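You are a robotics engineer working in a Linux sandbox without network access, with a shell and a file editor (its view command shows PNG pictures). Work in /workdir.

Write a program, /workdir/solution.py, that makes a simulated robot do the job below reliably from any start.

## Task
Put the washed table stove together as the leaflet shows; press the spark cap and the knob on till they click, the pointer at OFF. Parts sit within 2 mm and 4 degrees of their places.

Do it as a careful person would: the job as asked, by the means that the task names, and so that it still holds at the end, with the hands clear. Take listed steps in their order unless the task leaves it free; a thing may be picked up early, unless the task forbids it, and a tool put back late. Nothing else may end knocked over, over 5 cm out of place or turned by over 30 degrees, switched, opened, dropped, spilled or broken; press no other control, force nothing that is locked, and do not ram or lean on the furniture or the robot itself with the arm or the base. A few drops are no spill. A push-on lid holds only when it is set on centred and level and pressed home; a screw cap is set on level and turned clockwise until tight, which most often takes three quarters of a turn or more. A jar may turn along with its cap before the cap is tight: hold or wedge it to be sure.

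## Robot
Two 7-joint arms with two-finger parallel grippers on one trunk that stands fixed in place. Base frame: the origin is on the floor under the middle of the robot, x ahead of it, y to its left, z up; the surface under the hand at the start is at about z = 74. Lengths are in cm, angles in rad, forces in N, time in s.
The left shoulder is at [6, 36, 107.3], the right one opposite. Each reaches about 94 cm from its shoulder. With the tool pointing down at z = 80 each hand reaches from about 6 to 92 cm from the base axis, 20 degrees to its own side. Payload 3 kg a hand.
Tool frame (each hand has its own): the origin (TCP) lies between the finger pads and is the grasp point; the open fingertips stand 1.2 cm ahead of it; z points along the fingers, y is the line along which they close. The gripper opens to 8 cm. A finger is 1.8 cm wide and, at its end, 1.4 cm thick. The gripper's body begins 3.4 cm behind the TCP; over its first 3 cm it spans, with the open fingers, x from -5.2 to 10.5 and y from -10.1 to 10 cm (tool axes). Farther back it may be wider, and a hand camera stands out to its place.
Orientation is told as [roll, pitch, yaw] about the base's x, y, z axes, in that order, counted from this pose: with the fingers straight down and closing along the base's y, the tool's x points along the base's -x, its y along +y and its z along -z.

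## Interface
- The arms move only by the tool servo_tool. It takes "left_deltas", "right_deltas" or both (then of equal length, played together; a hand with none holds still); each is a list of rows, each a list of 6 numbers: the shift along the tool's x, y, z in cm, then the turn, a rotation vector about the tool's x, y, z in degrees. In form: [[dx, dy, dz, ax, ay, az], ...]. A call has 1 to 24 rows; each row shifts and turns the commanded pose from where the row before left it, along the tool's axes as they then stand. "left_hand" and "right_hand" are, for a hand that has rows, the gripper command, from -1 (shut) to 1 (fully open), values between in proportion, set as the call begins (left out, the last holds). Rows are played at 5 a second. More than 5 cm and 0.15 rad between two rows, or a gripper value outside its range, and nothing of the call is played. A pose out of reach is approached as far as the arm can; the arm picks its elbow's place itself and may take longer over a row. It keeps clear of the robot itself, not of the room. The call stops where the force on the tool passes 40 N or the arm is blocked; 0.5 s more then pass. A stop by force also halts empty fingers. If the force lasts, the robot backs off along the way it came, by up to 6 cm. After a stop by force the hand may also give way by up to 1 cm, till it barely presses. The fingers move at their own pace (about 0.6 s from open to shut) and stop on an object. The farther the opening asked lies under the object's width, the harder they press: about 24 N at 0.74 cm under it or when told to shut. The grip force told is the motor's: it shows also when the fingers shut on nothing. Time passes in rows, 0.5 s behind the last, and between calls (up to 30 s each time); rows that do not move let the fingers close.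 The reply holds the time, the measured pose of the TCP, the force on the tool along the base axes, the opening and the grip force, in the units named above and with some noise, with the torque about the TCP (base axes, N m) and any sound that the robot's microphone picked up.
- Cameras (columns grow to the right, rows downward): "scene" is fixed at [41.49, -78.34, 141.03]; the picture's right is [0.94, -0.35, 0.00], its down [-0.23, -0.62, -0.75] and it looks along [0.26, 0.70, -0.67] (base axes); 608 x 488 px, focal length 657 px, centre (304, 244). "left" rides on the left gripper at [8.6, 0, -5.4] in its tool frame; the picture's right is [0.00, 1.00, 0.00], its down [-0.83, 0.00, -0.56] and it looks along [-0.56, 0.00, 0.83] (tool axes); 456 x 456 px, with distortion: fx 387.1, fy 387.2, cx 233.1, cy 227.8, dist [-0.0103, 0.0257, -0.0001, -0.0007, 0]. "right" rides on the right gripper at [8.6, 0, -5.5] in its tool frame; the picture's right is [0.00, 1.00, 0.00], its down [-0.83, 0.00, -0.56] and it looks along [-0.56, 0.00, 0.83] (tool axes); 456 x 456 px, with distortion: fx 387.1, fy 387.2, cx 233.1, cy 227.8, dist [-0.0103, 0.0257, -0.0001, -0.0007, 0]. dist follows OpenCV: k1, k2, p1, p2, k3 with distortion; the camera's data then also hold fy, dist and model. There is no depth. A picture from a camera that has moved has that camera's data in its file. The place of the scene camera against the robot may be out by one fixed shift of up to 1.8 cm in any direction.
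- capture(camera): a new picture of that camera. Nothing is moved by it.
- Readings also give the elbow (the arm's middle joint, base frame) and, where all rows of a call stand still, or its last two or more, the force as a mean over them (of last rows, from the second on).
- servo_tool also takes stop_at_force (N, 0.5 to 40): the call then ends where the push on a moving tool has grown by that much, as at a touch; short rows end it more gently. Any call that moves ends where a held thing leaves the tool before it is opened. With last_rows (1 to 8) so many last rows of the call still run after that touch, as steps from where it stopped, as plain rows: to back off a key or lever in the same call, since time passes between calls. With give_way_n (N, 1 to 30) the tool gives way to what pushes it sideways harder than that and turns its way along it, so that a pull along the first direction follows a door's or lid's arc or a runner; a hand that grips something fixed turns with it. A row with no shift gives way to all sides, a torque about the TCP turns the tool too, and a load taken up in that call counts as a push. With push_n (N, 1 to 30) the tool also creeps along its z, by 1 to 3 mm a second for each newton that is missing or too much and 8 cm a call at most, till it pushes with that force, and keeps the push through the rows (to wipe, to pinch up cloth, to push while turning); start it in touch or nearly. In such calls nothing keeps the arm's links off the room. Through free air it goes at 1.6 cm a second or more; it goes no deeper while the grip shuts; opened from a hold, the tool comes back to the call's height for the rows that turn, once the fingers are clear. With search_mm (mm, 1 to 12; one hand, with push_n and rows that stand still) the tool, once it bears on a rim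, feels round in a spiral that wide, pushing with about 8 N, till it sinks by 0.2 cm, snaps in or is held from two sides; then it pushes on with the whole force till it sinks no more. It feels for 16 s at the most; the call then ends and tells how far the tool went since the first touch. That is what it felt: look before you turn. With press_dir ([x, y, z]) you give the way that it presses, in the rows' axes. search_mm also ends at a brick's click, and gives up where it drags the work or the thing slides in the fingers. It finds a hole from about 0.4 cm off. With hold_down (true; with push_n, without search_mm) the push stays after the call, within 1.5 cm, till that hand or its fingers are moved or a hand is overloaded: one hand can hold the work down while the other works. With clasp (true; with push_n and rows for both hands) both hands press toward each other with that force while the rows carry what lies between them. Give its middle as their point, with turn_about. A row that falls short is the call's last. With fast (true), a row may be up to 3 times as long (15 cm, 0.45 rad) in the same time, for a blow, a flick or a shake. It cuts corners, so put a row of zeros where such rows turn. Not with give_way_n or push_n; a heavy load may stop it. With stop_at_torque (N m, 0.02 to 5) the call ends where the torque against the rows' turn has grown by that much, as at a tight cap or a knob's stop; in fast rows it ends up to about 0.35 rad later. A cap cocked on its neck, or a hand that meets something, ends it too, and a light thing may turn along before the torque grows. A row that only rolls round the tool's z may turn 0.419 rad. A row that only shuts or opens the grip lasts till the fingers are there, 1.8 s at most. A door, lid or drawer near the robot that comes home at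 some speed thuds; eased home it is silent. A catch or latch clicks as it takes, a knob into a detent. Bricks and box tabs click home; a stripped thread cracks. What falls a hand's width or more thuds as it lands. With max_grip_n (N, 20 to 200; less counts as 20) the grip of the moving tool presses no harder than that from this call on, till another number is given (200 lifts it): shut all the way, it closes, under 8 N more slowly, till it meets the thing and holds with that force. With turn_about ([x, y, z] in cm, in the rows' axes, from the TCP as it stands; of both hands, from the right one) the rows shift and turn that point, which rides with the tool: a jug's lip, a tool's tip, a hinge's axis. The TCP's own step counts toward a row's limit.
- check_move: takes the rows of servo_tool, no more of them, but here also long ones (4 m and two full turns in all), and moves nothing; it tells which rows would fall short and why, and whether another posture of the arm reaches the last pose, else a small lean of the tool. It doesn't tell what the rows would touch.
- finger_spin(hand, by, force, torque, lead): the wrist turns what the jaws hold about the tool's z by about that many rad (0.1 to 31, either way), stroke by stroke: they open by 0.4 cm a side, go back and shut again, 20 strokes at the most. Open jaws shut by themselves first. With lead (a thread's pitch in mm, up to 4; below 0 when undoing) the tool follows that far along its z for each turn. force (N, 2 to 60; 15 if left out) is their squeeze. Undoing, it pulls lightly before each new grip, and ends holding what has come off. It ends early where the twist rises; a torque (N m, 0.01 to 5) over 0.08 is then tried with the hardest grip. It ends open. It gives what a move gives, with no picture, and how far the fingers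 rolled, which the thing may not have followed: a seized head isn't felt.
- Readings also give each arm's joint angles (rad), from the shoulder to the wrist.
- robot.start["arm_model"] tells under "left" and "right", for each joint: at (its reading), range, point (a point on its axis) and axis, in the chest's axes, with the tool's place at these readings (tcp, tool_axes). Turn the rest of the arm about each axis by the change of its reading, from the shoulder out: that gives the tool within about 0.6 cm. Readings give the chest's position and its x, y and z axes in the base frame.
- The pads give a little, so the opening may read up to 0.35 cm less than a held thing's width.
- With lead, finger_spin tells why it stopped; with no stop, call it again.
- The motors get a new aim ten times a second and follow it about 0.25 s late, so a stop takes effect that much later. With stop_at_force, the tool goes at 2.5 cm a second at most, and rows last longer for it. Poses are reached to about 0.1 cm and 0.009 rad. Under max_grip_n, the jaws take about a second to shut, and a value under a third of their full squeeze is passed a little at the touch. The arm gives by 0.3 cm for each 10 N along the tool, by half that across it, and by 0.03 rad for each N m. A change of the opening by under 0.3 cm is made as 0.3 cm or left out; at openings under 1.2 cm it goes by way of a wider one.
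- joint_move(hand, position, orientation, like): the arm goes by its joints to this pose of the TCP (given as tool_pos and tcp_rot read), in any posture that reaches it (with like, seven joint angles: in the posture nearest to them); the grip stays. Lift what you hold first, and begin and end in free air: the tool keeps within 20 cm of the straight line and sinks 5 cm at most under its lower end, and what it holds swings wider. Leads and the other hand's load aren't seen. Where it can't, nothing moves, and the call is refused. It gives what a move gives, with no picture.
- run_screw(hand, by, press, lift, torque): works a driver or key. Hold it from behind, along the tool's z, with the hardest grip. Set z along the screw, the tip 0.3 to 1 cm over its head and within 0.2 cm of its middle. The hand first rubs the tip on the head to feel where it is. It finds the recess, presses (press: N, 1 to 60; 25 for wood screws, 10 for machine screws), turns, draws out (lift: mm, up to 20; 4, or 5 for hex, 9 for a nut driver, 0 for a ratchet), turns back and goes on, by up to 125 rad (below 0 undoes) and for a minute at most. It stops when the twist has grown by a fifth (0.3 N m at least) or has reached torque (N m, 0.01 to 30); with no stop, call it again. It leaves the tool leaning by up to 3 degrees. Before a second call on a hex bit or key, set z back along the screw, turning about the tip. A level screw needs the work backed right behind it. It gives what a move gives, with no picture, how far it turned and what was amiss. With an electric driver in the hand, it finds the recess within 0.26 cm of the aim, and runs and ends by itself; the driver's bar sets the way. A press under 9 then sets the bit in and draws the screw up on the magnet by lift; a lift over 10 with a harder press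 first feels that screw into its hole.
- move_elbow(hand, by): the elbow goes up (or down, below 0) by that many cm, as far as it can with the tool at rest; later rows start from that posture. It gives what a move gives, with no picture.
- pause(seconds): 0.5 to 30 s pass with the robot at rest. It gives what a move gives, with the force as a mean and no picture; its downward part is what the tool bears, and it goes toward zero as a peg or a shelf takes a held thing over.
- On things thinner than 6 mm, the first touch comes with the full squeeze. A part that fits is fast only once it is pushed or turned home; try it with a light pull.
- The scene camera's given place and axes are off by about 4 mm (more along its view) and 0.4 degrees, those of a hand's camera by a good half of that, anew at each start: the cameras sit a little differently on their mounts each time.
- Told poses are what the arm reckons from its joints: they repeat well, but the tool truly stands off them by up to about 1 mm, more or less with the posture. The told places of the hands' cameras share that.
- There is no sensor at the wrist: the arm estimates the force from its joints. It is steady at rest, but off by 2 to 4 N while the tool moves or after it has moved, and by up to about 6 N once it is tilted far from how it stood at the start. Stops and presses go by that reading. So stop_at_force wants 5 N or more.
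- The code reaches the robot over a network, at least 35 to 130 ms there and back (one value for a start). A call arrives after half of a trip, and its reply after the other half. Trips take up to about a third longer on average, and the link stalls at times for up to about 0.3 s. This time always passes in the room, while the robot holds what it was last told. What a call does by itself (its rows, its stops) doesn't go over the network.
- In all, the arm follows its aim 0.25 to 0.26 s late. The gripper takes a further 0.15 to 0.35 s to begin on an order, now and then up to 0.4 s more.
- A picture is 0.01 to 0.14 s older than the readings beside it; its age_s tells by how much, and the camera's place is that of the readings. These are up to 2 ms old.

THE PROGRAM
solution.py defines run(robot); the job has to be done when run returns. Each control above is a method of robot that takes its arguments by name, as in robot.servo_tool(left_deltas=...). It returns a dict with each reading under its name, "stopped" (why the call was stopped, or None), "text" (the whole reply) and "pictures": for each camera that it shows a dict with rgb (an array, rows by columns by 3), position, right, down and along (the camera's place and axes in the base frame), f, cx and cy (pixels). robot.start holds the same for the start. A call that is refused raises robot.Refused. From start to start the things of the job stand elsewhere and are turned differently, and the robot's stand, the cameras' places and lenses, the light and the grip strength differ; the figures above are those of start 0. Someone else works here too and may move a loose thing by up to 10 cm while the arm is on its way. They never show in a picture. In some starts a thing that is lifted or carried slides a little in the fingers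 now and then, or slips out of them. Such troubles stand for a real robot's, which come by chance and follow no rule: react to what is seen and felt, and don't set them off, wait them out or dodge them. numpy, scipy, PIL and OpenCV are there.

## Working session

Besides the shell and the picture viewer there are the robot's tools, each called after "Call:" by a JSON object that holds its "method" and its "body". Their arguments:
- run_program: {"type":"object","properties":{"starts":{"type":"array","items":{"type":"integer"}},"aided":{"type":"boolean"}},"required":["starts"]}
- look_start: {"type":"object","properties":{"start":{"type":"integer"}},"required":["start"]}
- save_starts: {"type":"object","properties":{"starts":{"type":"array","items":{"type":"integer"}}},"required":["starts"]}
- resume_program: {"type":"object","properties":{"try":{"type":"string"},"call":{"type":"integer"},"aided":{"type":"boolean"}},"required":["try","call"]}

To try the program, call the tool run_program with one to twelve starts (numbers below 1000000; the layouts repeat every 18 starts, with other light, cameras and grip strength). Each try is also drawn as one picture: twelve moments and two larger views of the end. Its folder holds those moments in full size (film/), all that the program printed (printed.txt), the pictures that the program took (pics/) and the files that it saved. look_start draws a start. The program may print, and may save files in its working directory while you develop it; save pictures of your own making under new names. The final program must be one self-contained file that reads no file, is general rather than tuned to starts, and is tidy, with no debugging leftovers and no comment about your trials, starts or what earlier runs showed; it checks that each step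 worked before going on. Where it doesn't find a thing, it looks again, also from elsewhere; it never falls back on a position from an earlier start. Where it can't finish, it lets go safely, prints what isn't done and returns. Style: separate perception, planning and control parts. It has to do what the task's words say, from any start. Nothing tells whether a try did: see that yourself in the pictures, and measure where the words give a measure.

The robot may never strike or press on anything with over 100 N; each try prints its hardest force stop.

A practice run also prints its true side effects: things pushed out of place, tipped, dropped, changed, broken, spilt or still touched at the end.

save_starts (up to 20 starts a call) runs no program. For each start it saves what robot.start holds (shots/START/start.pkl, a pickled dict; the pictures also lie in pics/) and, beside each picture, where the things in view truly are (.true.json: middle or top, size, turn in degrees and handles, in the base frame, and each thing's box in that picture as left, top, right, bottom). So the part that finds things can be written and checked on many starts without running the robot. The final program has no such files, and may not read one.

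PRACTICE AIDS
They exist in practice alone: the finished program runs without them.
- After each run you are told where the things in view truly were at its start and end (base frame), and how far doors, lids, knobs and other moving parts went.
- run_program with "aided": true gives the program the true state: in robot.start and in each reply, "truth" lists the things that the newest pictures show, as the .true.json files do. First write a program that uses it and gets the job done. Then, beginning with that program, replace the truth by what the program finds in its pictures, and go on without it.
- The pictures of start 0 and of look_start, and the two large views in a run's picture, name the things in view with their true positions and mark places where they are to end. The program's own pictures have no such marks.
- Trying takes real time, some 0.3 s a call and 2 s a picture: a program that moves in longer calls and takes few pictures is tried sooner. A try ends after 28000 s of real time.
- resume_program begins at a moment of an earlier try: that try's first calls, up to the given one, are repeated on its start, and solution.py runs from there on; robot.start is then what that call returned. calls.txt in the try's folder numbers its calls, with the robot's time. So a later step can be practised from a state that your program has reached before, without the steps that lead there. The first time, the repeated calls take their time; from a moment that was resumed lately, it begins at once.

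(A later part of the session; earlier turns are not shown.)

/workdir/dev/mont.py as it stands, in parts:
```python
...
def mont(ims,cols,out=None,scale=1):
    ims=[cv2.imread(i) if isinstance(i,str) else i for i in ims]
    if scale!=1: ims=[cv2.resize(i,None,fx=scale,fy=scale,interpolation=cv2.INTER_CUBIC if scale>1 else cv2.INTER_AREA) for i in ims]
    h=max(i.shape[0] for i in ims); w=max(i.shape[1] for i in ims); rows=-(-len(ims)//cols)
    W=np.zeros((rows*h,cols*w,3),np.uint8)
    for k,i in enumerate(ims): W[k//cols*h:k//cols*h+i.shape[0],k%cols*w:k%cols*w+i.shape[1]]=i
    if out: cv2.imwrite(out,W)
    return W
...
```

View /workdir/dev/m1.png

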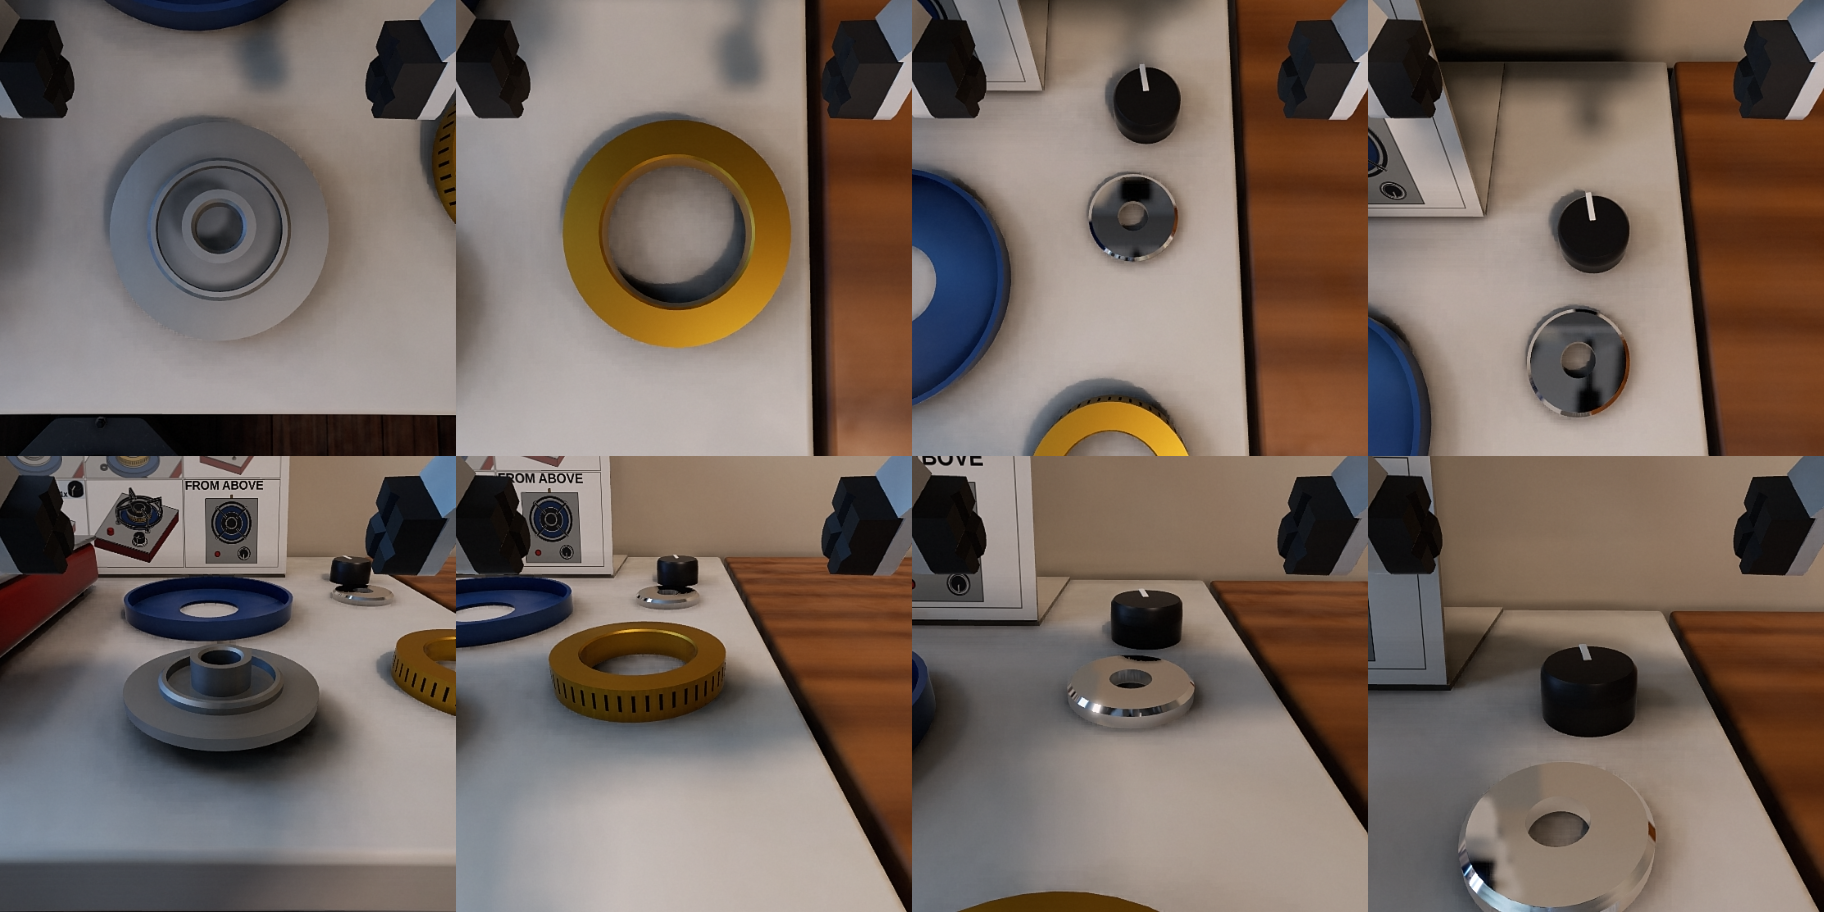

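View /workdir/dev/m2.png

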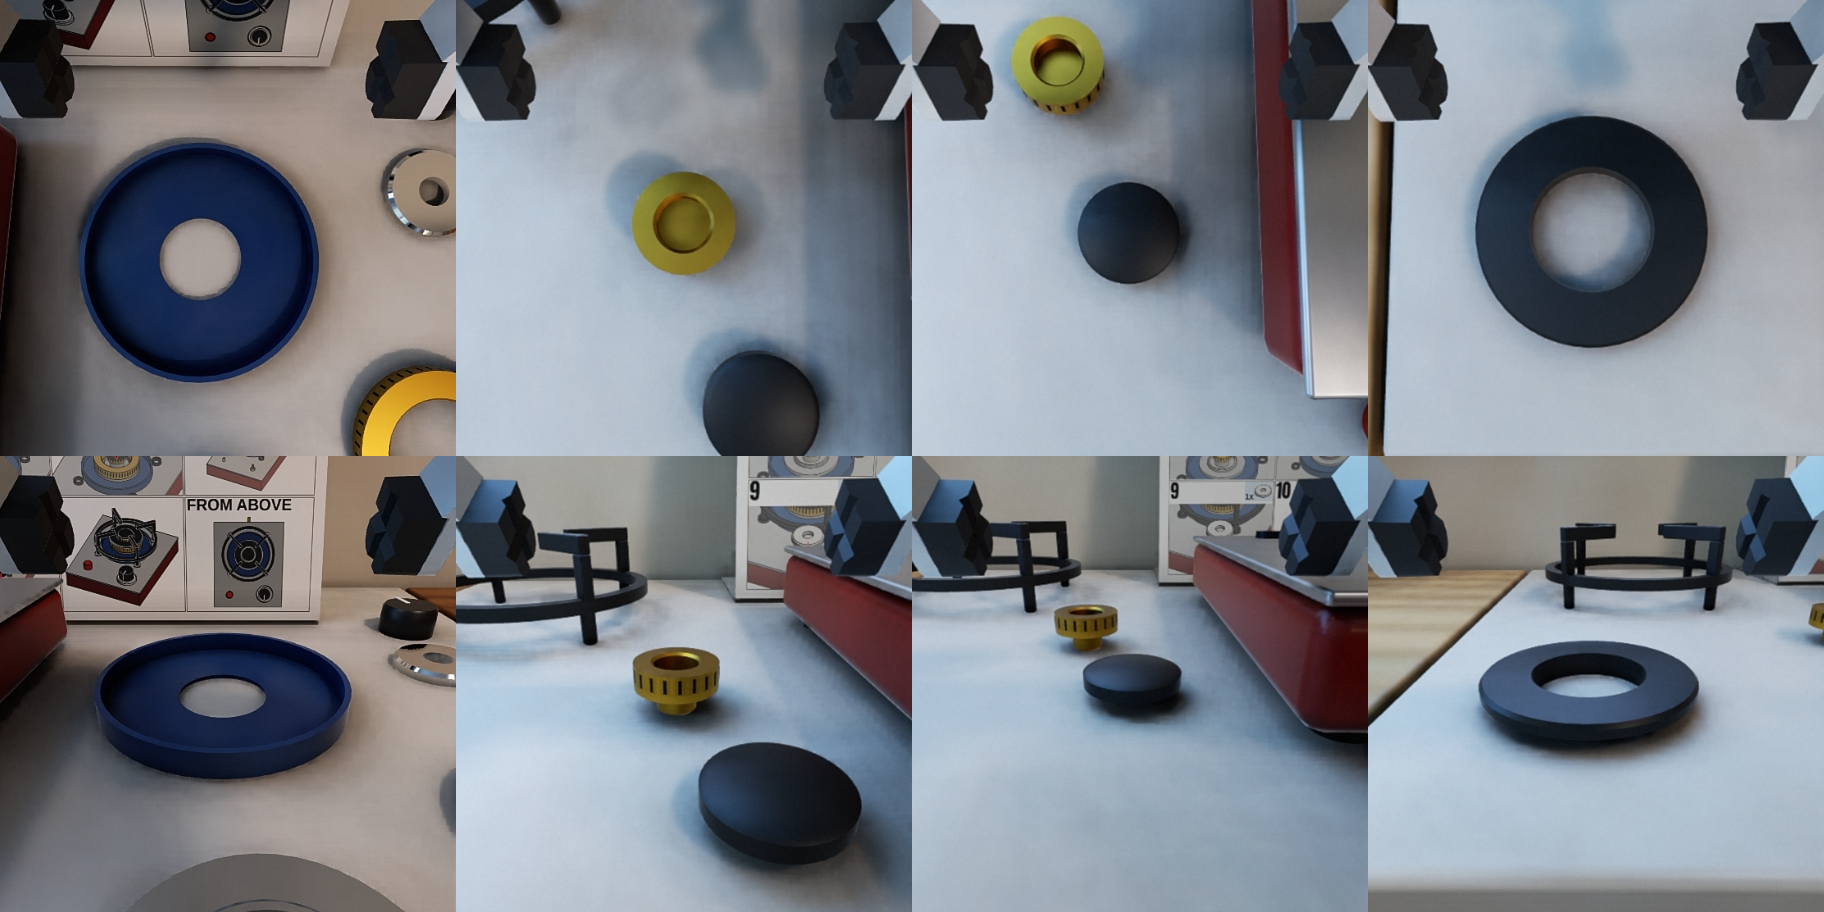

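View /workdir/dev/m3.png

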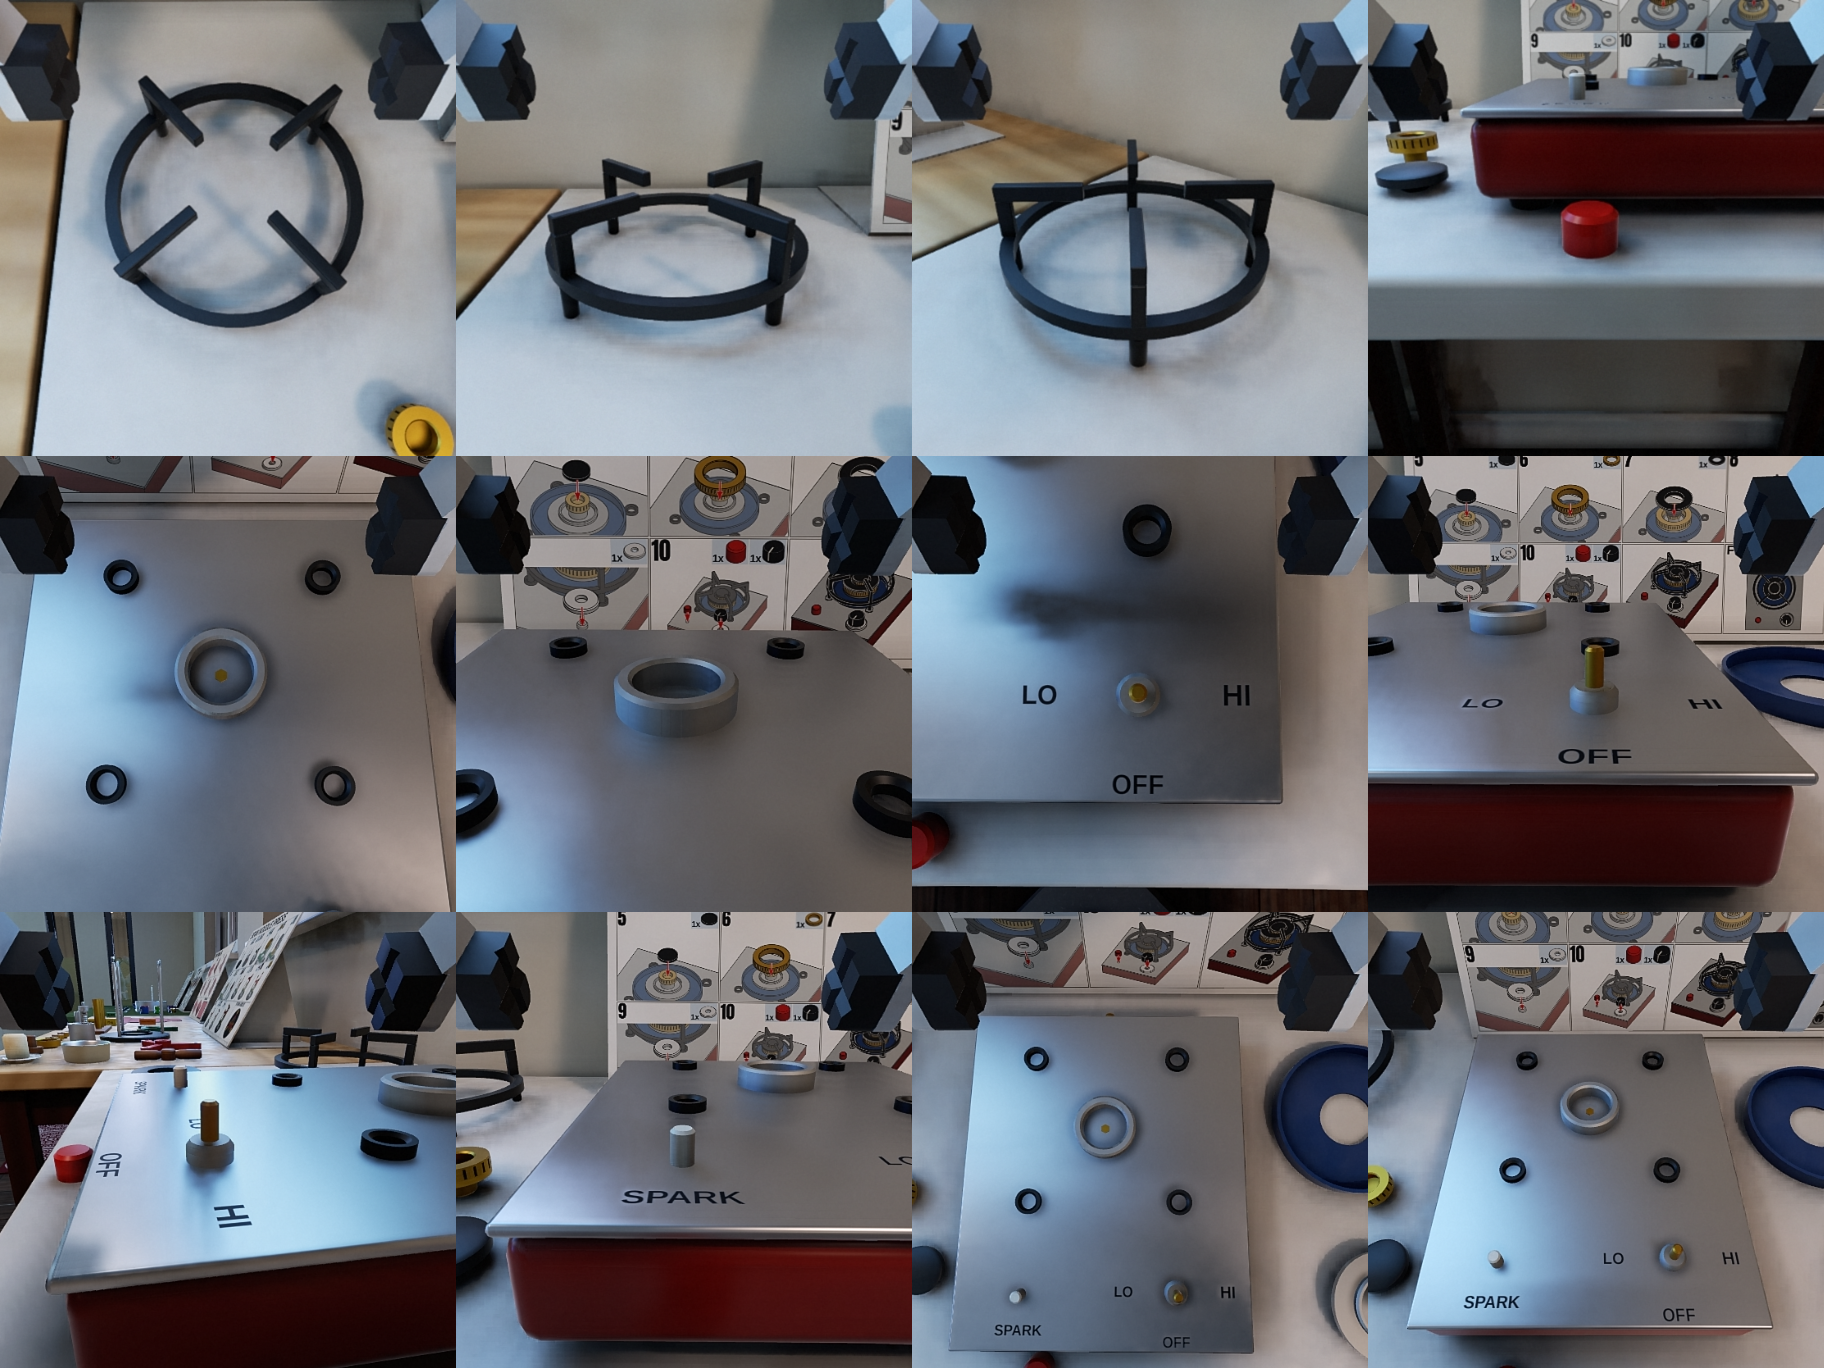

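```bash
cd /workdir; cat > dev/vis0.py <<'E'
import numpy as np, cv2, pickle
from scipy.spatial.transform import Rotation as Rot
from scipy.optimize import least_squares
from scipy.ndimage import map_coordinates
class V:
    def __init__(s,path,hand):
        d=pickle.load(open(path+'.pkl','rb')); p=d['pic']; s.p=p; s.hand=hand; s.name=path.split('/')[-1]; s.rep=d['rep']
        s.rgb=p['rgb']; A=np.array([p['right'],p['down'],p['along']],float).T
        u,_,vt=np.linalg.svd(A); s.A0=u@vt; s.C0=np.array(p['position'],float); s.set(np.zeros(7))
        s.img=cv2.GaussianBlur(np.log(s.rgb.astype(np.float32)+25),(0,0),0.7)
    def set(s,c):
        s.C=s.C0+s.A0@c[:3]; s.A=s.A0@Rot.from_rotvec(c[3:6]).as_matrix(); s.fs=1+(c[6] if len(c)>6 else 0)
    def proj(s,P):
        q=(P-s.C)@s.A; x=q[...,0]/q[...,2]; y=q[...,1]/q[...,2]; p=s.p
        k1,k2,p1,p2,k3=p.get('dist',np.zeros(5)); r2=x*x+y*y; g=1+r2*(k1+r2*(k2+r2*k3))
        return np.stack([p['f']*s.fs*(x*g+2*p1*x*y+p2*(r2+2*x*x))+p['cx'],p.get('fy',p['f'])*s.fs*(y*g+p1*(r2+2*y*y)+2*p2*x*y)+p['cy']],-1)
    def ortho(s,c,half,z,res):
        g=np.arange(-half,half,res); X,Y=np.meshgrid(c[0]-g,c[1]-g,indexing='ij')
        uv=s.proj(np.stack([X,Y,np.full_like(X,z)],-1)).astype(np.float32)
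        return cv2.remap(s.rgb,uv[...,0],uv[...,1],cv2.INTER_CUBIC)
def hidden(P,C,prof,o=np.zeros(3),eps=0.03):
    p=P-o; d=C-P; L=np.linalg.norm(d,axis=1); d=d/L[:,None]; out=np.zeros(len(P),bool)
    for (r0,z0),(r1,z1) in zip(prof[:-1],prof[1:]):
        if abs(z1-z0)<1e-6:
            t=(z0-p[:,2])/d[:,2]; r=np.hypot(p[:,0]+t*d[:,0],p[:,1]+t*d[:,1])
            out|=(t>eps)&(r>min(r0,r1))&(r<max(r0,r1))
        else:
            k=(r1-r0)/(z1-z0); e=r0+k*(p[:,2]-z0); f=k*d[:,2]
            a=d[:,0]**2+d[:,1]**2-f*f; b=p[:,0]*d[:,0]+p[:,1]*d[:,1]-e*f; c=p[:,0]**2+p[:,1]**2-e*e
            D=b*b-a*c; q=np.sqrt(np.maximum(D,0))
            for t in ((-b-q)/a,(-b+q)/a):
                z=p[:,2]+t*d[:,2]; out|=(D>0)&(t>eps)&(z>min(z0,z1))&(z<max(z0,z1))
    return out
def edges(v,uv,n,rng):
    s=np.arange(-rng-1,rng+1.01,0.5); t=np.stack([-n[:,1],n[:,0]],1); pr=0
    for w in(-1,0,1):
        q=((uv+w*t)[:,None]+s[None,:,None]*n[:,None]).astype(np.float32)
        pr=pr+np.stack([map_coordinates(v.img[...,c],[q[...,1],q[...,0]],order=1,mode='nearest') for c in range(3)],-1)/3
    g=np.linalg.norm(pr[:,2:]-pr[:,:-2],axis=-1); s=s[1:-1]
    pk=(g[:,1:-1]>=g[:,:-2])&(g[:,1:-1]>g[:,2:])
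    sc=pk*np.sqrt(g[:,1:-1])*np.exp(-0.5*(s[1:-1]/(0.6*rng))**2); i=sc.argmax(1)+1; k=np.arange(len(uv))
    a,b,c=g[k,i-1],g[k,i],g[k,i+1]; off=s[i]+0.25*(a-c)/np.minimum(a-2*b+c,-1e-6)
    return off,b*(sc.max(1)>0)
def fingers(uv): return (uv[:,1]>330)&((uv[:,0]<100)|(uv[:,0]>372))
def solve(views,build,x0,prior,rngs=(6,4,3,2,2,1.5,1.5),verbose=True):
    """build(x,v)->list of (profile,origin,[indices of vertices used as edges]); also sets cam"""
    names=list(x0); x=np.array([x0[k] for k in names],float); xi=x.copy(); sig=np.array([prior.get(k,prior['*']) for k in names])
    def pts(x,v,da=0):
        S=build(dict(zip(names,x)),v); out=[]
        for prof,o,use in S:
            for i in use:
                r,z=prof[i]; n=int(24+12*round(v.cache.setdefault((len(out)),r))); a=np.arange(n)*2*np.pi/n+da
                out.append(o+np.stack([r*np.cos(a),r*np.sin(a),np.full(n,z)],1))
        return np.concatenate(out),S
    for v in views: v.cache={}
    for rng in rngs:
        M=[]
        for v in views:
            P,S=pts(x,v); uv=v.proj(P); t=v.proj(pts(x,v,0.01)[0])-uv; t/=np.linalg.norm(t,axis=1)[:,None]; n=np.stack([t[:,1],-t[:,0]],1)
            ok=(uv>5).all(1)&(uv<450).all(1)&~fingers(uv)&((P-v.C)@v.A[:,2]>3)
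            for prof,o,_ in S: ok&=~hidden(P,v.C,prof,o)
            off,g=edges(v,np.where(ok[:,None],uv,0),n,rng); w=np.clip((g-0.03)/0.1,0,1)*ok
            M.append((uv+off[:,None]*n,n,w)); v.last=(uv,ok,w,off)
        def res(x):
            r=[]
            for v,(m,n,w) in zip(views,M):
                P,_=pts(x,v); k=w>0; r.append(((v.proj(P[k])-m[k])*n[k]).sum(1)*w[k])
            return np.concatenate(r+[(x-xi)/sig])
        for it in range(3):
            r=res(x); J=np.stack([(res(x+np.eye(len(x))[i]*1e-5)-r)/1e-5 for i in range(len(x))],1)
            W=1/(1+(r/(0.25*rng))**2); W[-len(x):]=1
            H=J.T@(J*W[:,None]); x=x-np.linalg.solve(H,J.T@(W*r))
    if verbose: print('n',len(r),'med',np.median(np.abs(r[:-len(x)])).round(3))
    return dict(zip(names,x)),dict(zip(names,np.sqrt(np.diag(np.linalg.inv(H)))))
def overlay(v,size=450,pad=12):
    uv,ok,w,off=v.last; q=uv[ok]; lo=q.min(0)-pad; hi=q.max(0)+pad; c=(lo+hi)/2; s=size/(hi-lo).max()
    M=np.array([[-s,0,size/2+s*c[0]],[0,-s,size/2+s*c[1]]]); g=(255*(v.rgb/255.)**0.7).astype(np.uint8)
    im=cv2.warpAffine(g[:,:,::-1],M,(size,size),flags=cv2.INTER_CUBIC)
    for p,ww in zip(q@M[:,:2].T+M[:,2],w[ok]): cv2.circle(im,tuple(np.round(p*16).astype(int)),14,(0,255,0) if ww>0.3 else (0,0,255),-1,cv2.LINE_AA,4)
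    return im
E
cat > dev/t1.py <<'E'
from vis0 import *; from mont import mont
D='../runs/003_start0/'
ims=[]
for n in ['stove_0','stove_4']:
    im=V(D+n,'right').ortho([68.5,-4],15,78.4,0.05)[:,:,::-1].copy()
    for k in range(0,600,100): cv2.line(im,(k,0),(k,600),(0,255,0),1); cv2.line(im,(0,k),(600,k),(0,255,0),1)
    ims.append(im)
mont(ims,2,'m1.png')
E
cd dev; python3 t1.py
```

```text
(no output)
```

View /workdir/dev/m1.png

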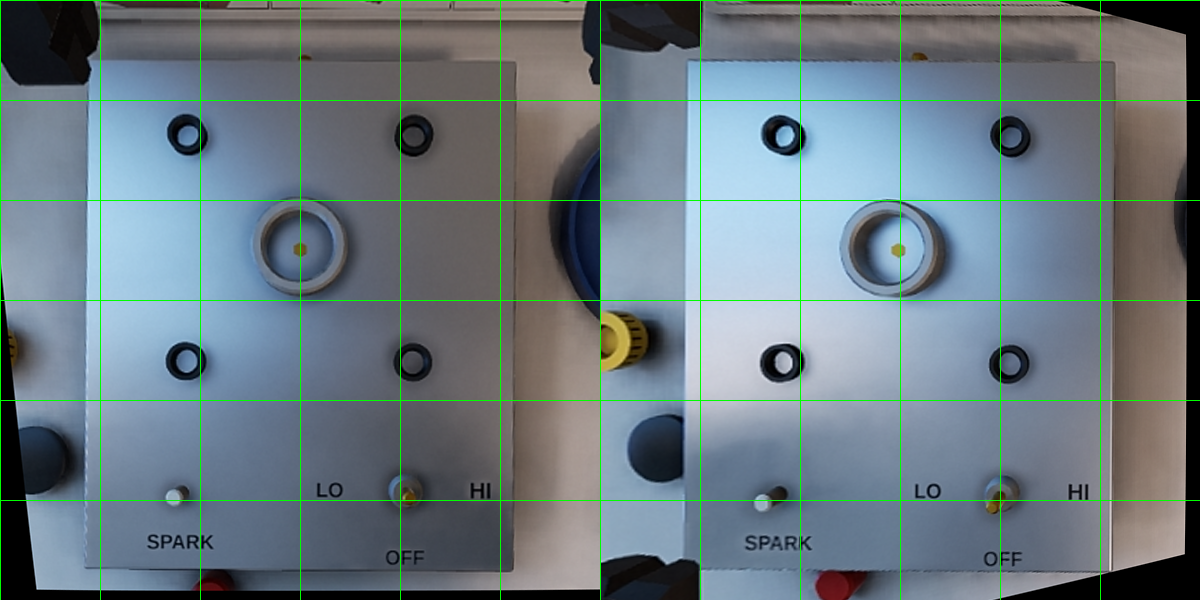

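```bash
cd /workdir/dev; cat > t2.py <<'E'
from vis0 import *; from mont import mont
D='../runs/003_start0/'
vs=[V(D+n,'right') for n in ['stove_0','stove_1','stove_2','stove_3','stove_4','stove_5','collar_a','collar_b','spindle_a','spindle_b','spindle_c','stem_b']]+[V(D+f'stoveL_{i}','left') for i in range(6)]
x0=dict(X=71.1,Y=-4,Z=78.4,yaw=0,s=5.62,so=0.9,si=0.55,sc=0.12,sh=0.5,co=2.25,ci=1.7,ch=1.2,cc=0.15,cci=0.1,px=-12.0,py=-5.2,bo=0.8,bh=0.8,bc=0.2,po=0.3,ph=2.6,pc=0.06,tx=-12.2,ty=6.0,to=0.4,th=1.3,tc=0.08)
prior={'*':0.15,'yaw':0.01}
for h in 'rl':
    for i in range(7): x0[h+str(i)]=0; prior[h+str(i)]=0.2 if i<3 else 0.004
for k in range(len(vs)):
    for i in range(3): x0[f'v{k}_{i}']=0; prior[f'v{k}_{i}']=0.004
for k,v in enumerate(vs): v.k=k
def build(p,v):
    v.set(np.array([p[v.hand[0]+str(i)] for i in range(7)])); v.C=v.C+[p[f'v{v.k}_{i}'] for i in range(3)]
    R=Rot.from_euler('z',p['yaw']).as_matrix(); O=lambda a,b:np.array([p['X'],p['Y'],p['Z']])+R@[a,b,0]
    S=[]
    for a in(-1,1):
        for b in(-1,1): S.append(([(p['so'],0),(p['so'],p['sh']),(p['si']+p['sc'],p['sh']),(p['si'],p['sh']-p['sc']),(p['si'],0)],O(a*p['s'],b*p['s']),[0,1,3,4]))
    S.append(([(p['co'],0),(p['co'],p['ch']-p['cc']),(p['co']-p['cc'],p['ch']),(p['ci']+p['cci'],p['ch']),(p['ci'],p['ch']-p['cci']),(p['ci'],0)],O(0,0),[0,1,2,3,4,5]))
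    S.append(([(p['bo'],0),(p['bo'],p['bh']-p['bc']),(p['bo']-p['bc'],p['bh']),(p['po'],p['bh']),(p['po'],p['ph']-p['pc']),(p['po']-p['pc'],p['ph']),(0,p['ph'])],O(p['px'],p['py']),[0,1,2,3,5]))
    S.append(([(p['to'],0),(p['to'],p['th']-p['tc']),(p['to']-p['tc'],p['th']),(0,p['th'])],O(p['tx'],p['ty']),[0,1,2]))
    return S
x,sd=solve(vs,build,x0,prior)
print({k:round(float(v),4) for k,v in x.items() if k[0]!='v'})
print(np.round([[x[f'v{k}_{i}'] for i in range(3)] for k in range(len(vs))],2).tolist())
pickle.dump(x,open('cal0.pkl','wb'))
def crop(v,P,half):
    uv,ok,w,off=v.last; c=v.proj(np.array(P)); v2=V.__new__(V); v2.rgb=v.rgb; v2.last=(uv,ok&(np.abs(uv-c).max(1)<half),w,off); return overlay(v2,300,8)
O=np.array([x['X'],x['Y'],x['Z']+0.6])
mont([crop(vs[6],O,70),crop(vs[7],O,80),crop(vs[6],O+[-5.6,-5.6,0],40),crop(vs[8],O+[-5.6,-5.6,0],40),crop(vs[8],O+[-12,-5.2,0],40),crop(vs[9],O+[-12,-5.2,0.5],45),crop(vs[10],O+[-12,-5.2,0.5],45),crop(vs[11],O+[-12,6,0],35)],4,'m1.png')
E
time python3 t2.py
```

```text
n 11625 med 0.465
{'X': 71.0054, 'Y': -4.0405, 'Z': 78.9707, 'yaw': -0.0059, 's': 5.5336, 'so': 0.9418, 'si': 0.5135, 'sc': 0.0136, 'sh': 0.0205, 'co': 2.3139, 'ci': 1.6486, 'ch': 0.9167, 'cc': 0.1462, 'cci': 0.0041, 'px': -11.852, 'py': -5.2302, 'bo': 0.817, 'bh': 0.2588, 'bc': 0.204, 'po': 0.1909, 'ph': 2.0292, 'pc': -0.0184, 'tx': -12.0305, 'ty': 5.8074, 'to': 0.3969, 'th': 1.0077, 'tc': 0.0108, 'r0': -0.0493, 'r1': 0.0082, 'r2': 0.1893, 'r3': -0.0012, 'r4': 0.0012, 'r5': 0.0005, 'r6': -0.0082, 'l0': -0.1297, 'l1': 0.3528, 'l2': 0.1379, 'l3': 0.0148, 'l4': 0.0047, 'l5': 0.0108, 'l6': -0.003}
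[[0.0, 0.0, -0.0], [-0.0, 0.01, -0.0], [-0.0, -0.0, -0.0], [0.0, 0.0, -0.0], [0.01, 0.0, 0.0], [-0.0, -0.0, -0.0], [0.0, -0.0, 0.0], [0.0, -0.0, 0.01], [-0.0, -0.0, -0.0], [-0.0, 0.0, -0.0], [-0.0, -0.0, -0.0], [0.0, 0.0, 0.0], [-0.01, -0.0, -0.0], [-0.0, 0.0, -0.0], [0.0, 0.0, 0.0], [-0.0, -0.0, -0.0], [0.0, -0.01, 0.0], [0.0, 0.0, 0.0]]
real	0m21.208s
user	0m23.427s
sys	0m0.176s
```

View /workdir/dev/m1.png

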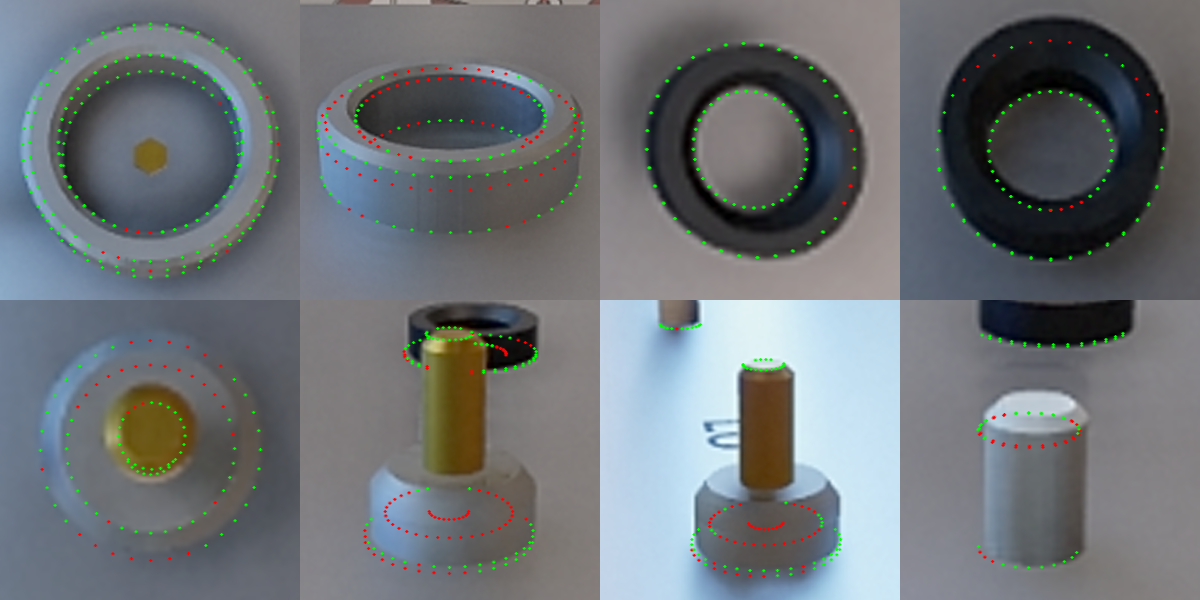

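```bash
cd /workdir/dev; sed -i 's/^x0=dict.*/x0=dict(X=71.0,Y=-4.02,Z=79.0,yaw=-0.003,s=5.52,so=0.9,si=0.52,sc=0.15,sh=0.45,co=2.28,ci=1.65,ch=1.1,cc=0.15,cci=0.1,px=-11.85,py=-5.2,bo=0.8,bh=0.65,bc=0.15,po=0.3,ph=2.0,pc=0.08,tx=-12.0,ty=5.8,to=0.4,th=1.2,tc=0.08)/' t2.py; sed -i 's/^x,sd=solve(vs,build,x0,prior)/free=dict(prior); prior.update({k:0.001 for k in "so si sc sh co ci ch cc cci bo bh bc po ph pc to th tc".split()}); x,sd=solve(vs,build,x0,prior,rngs=(6,5,4,3,3,2)); x,sd=solve(vs,build,x,free,rngs=(2,2,1.5,1.5,1.5))/' t2.py; time python3 t2.py
```

```text
n 11791 med 0.455
n 11154 med 0.246
{'X': 70.9872, 'Y': -4.0564, 'Z': 79.0096, 'yaw': -0.0028, 's': 5.504, 'so': 0.9069, 'si': 0.5513, 'sc': 0.1529, 'sh': 0.4781, 'co': 2.3009, 'ci': 1.633, 'ch': 1.1905, 'cc': 0.1556, 'cci': 0.1528, 'px': -11.7821, 'py': -5.2001, 'bo': 0.8038, 'bh': 0.7036, 'bc': 0.1656, 'po': 0.2717, 'ph': 2.0064, 'pc': 0.0724, 'tx': -11.9766, 'ty': 5.7953, 'to': 0.3998, 'th': 1.188, 'tc': 0.0892, 'r0': -0.0903, 'r1': 0.0345, 'r2': 0.0125, 'r3': -0.0019, 'r4': 0.0025, 'r5': -0.0022, 'r6': -0.0001, 'l0': -0.2239, 'l1': -0.0602, 'l2': -0.1884, 'l3': 0.0015, 'l4': 0.0083, 'l5': 0.0057, 'l6': 0.0032}
[[-0.01, 0.0, 0.0], [0.01, 0.01, 0.0], [0.01, -0.0, 0.0], [0.01, 0.0, 0.0], [0.01, 0.01, 0.01], [0.0, -0.0, 0.0], [-0.01, -0.0, 0.0], [0.01, -0.0, 0.02], [-0.0, 0.0, 0.0], [-0.0, 0.01, -0.01], [0.0, -0.01, -0.02], [0.0, 0.0, -0.0], [-0.01, -0.0, -0.0], [-0.01, 0.01, -0.01], [-0.01, 0.0, -0.0], [0.0, -0.02, 0.01], [0.0, -0.01, 0.0], [-0.0, -0.0, -0.0]]
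real	0m34.871s
user	0m38.153s
sys	0m0.203s
```

View /workdir/dev/m1.png

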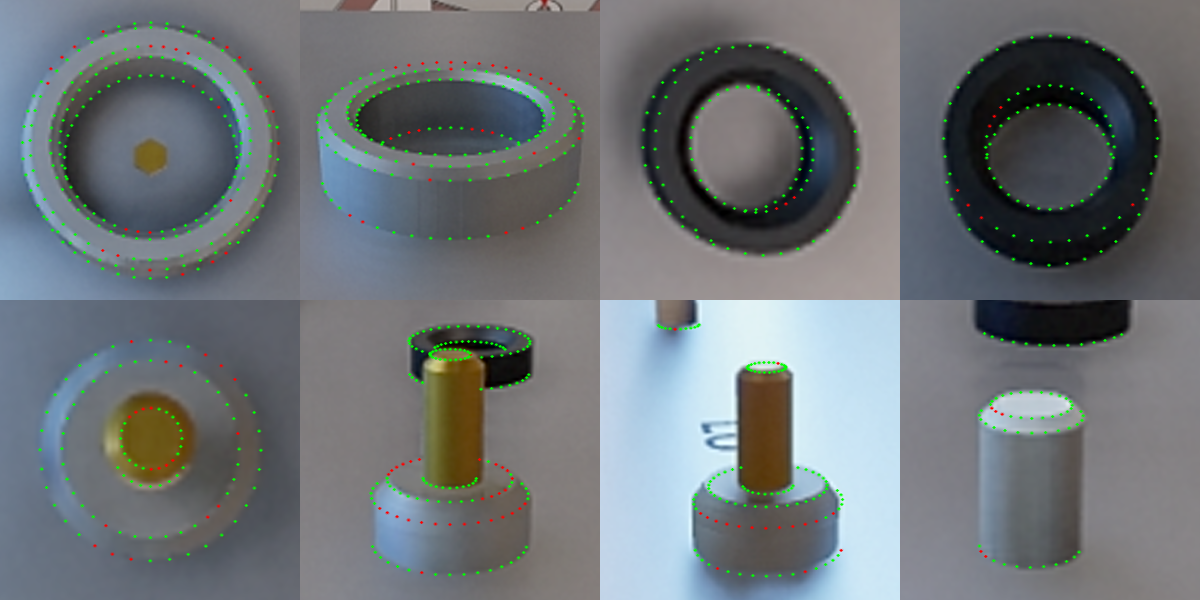

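```bash
cd /workdir/dev; cat > t3.py <<'E'
from vis0 import *; from mont import mont
import sys
D='../runs/003_start0/'
cal=pickle.load(open('cal0.pkl','rb'))
def L(n,h):
    v=V(D+n,h); v.set(np.array([cal[h[0]+str(i)] for i in range(7)])); return v
# name: views, xy, params, profile fn, used vertices
M={
'dish':(['dish_a','dish_b'],'right',(73.1,-25.1),dict(R=6.6,H=1.4,ri=6.3,t=0.25,h=2.36),lambda p:[(p['h'],0),(p['R'],0),(p['R'],p['H']),(p['ri'],p['H']),(p['ri'],p['t']),(p['h'],p['t']),(p['h'],0)],[0,1,2,3,4,5]),
'body':(['body_a','body_b'],'right',(57.6,-26.2),dict(R=4.2,a=1.0,b=1.5,ro=2.65,ri=2.35,c=1.9,rc=0.12,to=1.25,ti=0.8,tc=0.12,H=2.9),lambda p:[(1.6,0),(1.6,p['a']),(p['R'],p['a']),(p['R'],p['b']),(p['ro'],p['b']),(p['ro'],p['c']-p['rc']),(p['ro']-p['rc'],p['c']),(p['ri'],p['c']),(p['ri'],p['b']),(p['to'],p['b']),(p['to'],p['H']),(p['ti']+p['tc'],p['H']),(p['ti'],p['H']-p['tc']),(p['ti'],0)],[2,3,4,5,6,7,8,9,10,11,12]),
'lcrown':(['lcrown_a','lcrown_b'],'right',(60.5,-39.5),dict(R=4.2,H=1.5,ri=2.7,c=0.15),lambda p:[(p['ri'],0),(p['R'],0),(p['R'],p['H']),(p['ri']+p['c'],p['H']),(p['ri'],p['H']-p['c']),(p['ri'],0)],[0,1,2,3,4]),
'bezel':(['bezel_a','bezel_b','knob_a','knob_b'],'right',(77,-38.7),dict(R=2.6,H=0.7,ri=0.86,c=0.3,cz=0.25),lambda p:[(p['ri'],0),(p['R'],0),(p['R'],p['H']-p['cz']),(p['R']-p['c'],p['H']),(p['ri'],p['H']),(p['ri'],0)],[0,1,2,3,4]),
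'knob':(['bezel_a','bezel_b','knob_a','knob_b'],'right',(83.7,-39.4),dict(R=2.0,H=2.15,c=0.2,R2=1.95),lambda p:[(p['R'],0),(p['R2'],p['H']-p['c']),(p['R2']-p['c'],p['H']),(0,p['H'])],[0,1,2]),
'scrown':(['scrown_a','scrown_b','disc_a','disc_b'],'left',(66.2,13.8),dict(R=1.65,H=2.0,a=1.0,s=0.75,ri=0.85,c=0.12,d=1.2),lambda p:[(p['s'],0),(p['s'],p['a']),(p['R'],p['a']),(p['R'],p['H']),(p['ri']+p['c'],p['H']),(p['ri'],p['H']-p['c']),(p['ri'],p['d']),(0,p['d'])],[0,2,3,4,5,6]),
'disc':(['scrown_a','scrown_b','disc_a','disc_b','cap_b'],'left',(60,11.3),dict(R=1.9,a=0.5,b=0.95),lambda p:[(0.8,0),(0.8,p['a']),(p['R'],p['a']),(p['R'],p['b']),(1.0,1.13),(0,1.2)],[2,3]),
'ring':(['ring_a','ring_b'],'left',(58.9,28.3),dict(R=4.4,a=0.5,H=1.1,ri=2.35,c=0.15),lambda p:[(p['ri'],0),(2.65,0),(2.65,p['a']),(p['R'],p['a']),(p['R'],p['H']-p['c']),(p['R']-p['c'],p['H']),(p['ri'],p['H']),(p['ri'],0)],[0,3,4,5,6]),
'cap':(['cap_a','cap_b'],'left',(52.5,1.2),dict(R=1.1,H=1.6,c=0.2),lambda p:[(p['R'],0),(p['R'],p['H']-p['c']),(p['R']-p['c'],p['H']),(0,p['H'])],[0,1,2]),
}
ims=[]
for k in sys.argv[1:]:
    ns,h,xy,g,f,use=M[k]; vs=[L(n,h) for n in ns]
    x0=dict(g,Z=74.0)
    for i,v in enumerate(vs): v.k=i; x0[f'x{i}'],x0[f'y{i}']=xy if (k,i)!=('lcrown',1) else (63,-37.7)
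    pr={'*':0.001}; pr.update({n:0.3 for n in x0 if n[0] in 'xy'})
    same=k!='lcrown'
    B=lambda p,v:[(f(p),np.array([p[f'x{v.k*(not same)}'],p[f'y{v.k*(not same)}'],p['Z']]),use)]
    x,_=solve(vs,B,x0,pr,rngs=(5,4,3),verbose=False); pr['*']=0.1; pr['Z']=0.002
    x,_=solve(vs,B,x,pr,rngs=(4,3,3,2,2,1.5))
    print(k,{a:round(float(b),3) for a,b in x.items() if a[0] not in 'xy' or a[1]=='0'})
    ims+=[overlay(vs[0],330,6),overlay(vs[1],330,6)]
mont(ims,6,'m1.png')
E
python3 t3.py dish body lcrown bezel knob scrown disc ring cap
```

```text
n 734 med 0.145
dish {'R': 6.58, 'H': 1.364, 'ri': 6.277, 't': 0.258, 'h': 2.376, 'Z': 74.0, 'x0': 73.039, 'y0': -25.132}
n 748 med 0.192
body {'R': 4.175, 'a': 1.111, 'b': 1.631, 'ro': 2.682, 'ri': 2.342, 'c': 2.073, 'rc': 0.147, 'to': 1.293, 'ti': 0.846, 'tc': 0.123, 'H': 2.931, 'Z': 74.001, 'x0': 57.604, 'y0': -26.203}
n 486 med 0.164
lcrown {'R': 4.174, 'H': 1.494, 'ri': 2.775, 'c': 0.093, 'Z': 74.0, 'x0': 60.5, 'y0': -39.52}
n 631 med 0.231
bezel {'R': 2.595, 'H': 0.63, 'ri': 0.873, 'c': 0.197, 'cz': 0.207, 'Z': 73.999, 'x0': 77.019, 'y0': -38.722}
n 377 med 0.297
knob {'R': 2.004, 'H': 2.129, 'c': 0.079, 'R2': 1.871, 'Z': 73.999, 'x0': 83.715, 'y0': -39.51}
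n 586 med 0.344
scrown {'R': 1.644, 'H': 2.012, 'a': 1.021, 's': 0.65, 'ri': 0.874, 'c': 0.103, 'd': 1.09, 'Z': 74.001, 'x0': 66.171, 'y0': 13.754}
n 318 med 0.326
disc {'R': 1.887, 'a': 0.638, 'b': 1.12, 'Z': 74.001, 'x0': 59.966, 'y0': 11.262}
n 404 med 0.139
ring {'R': 4.405, 'a': 0.641, 'H': 1.132, 'ri': 2.373, 'c': 0.144, 'Z': 74.001, 'x0': 58.84, 'y0': 28.216}
n 151 med 0.237
cap {'R': 1.098, 'H': 1.609, 'c': 0.196, 'Z': 74.0, 'x0': 52.526, 'y0': 1.12}
```

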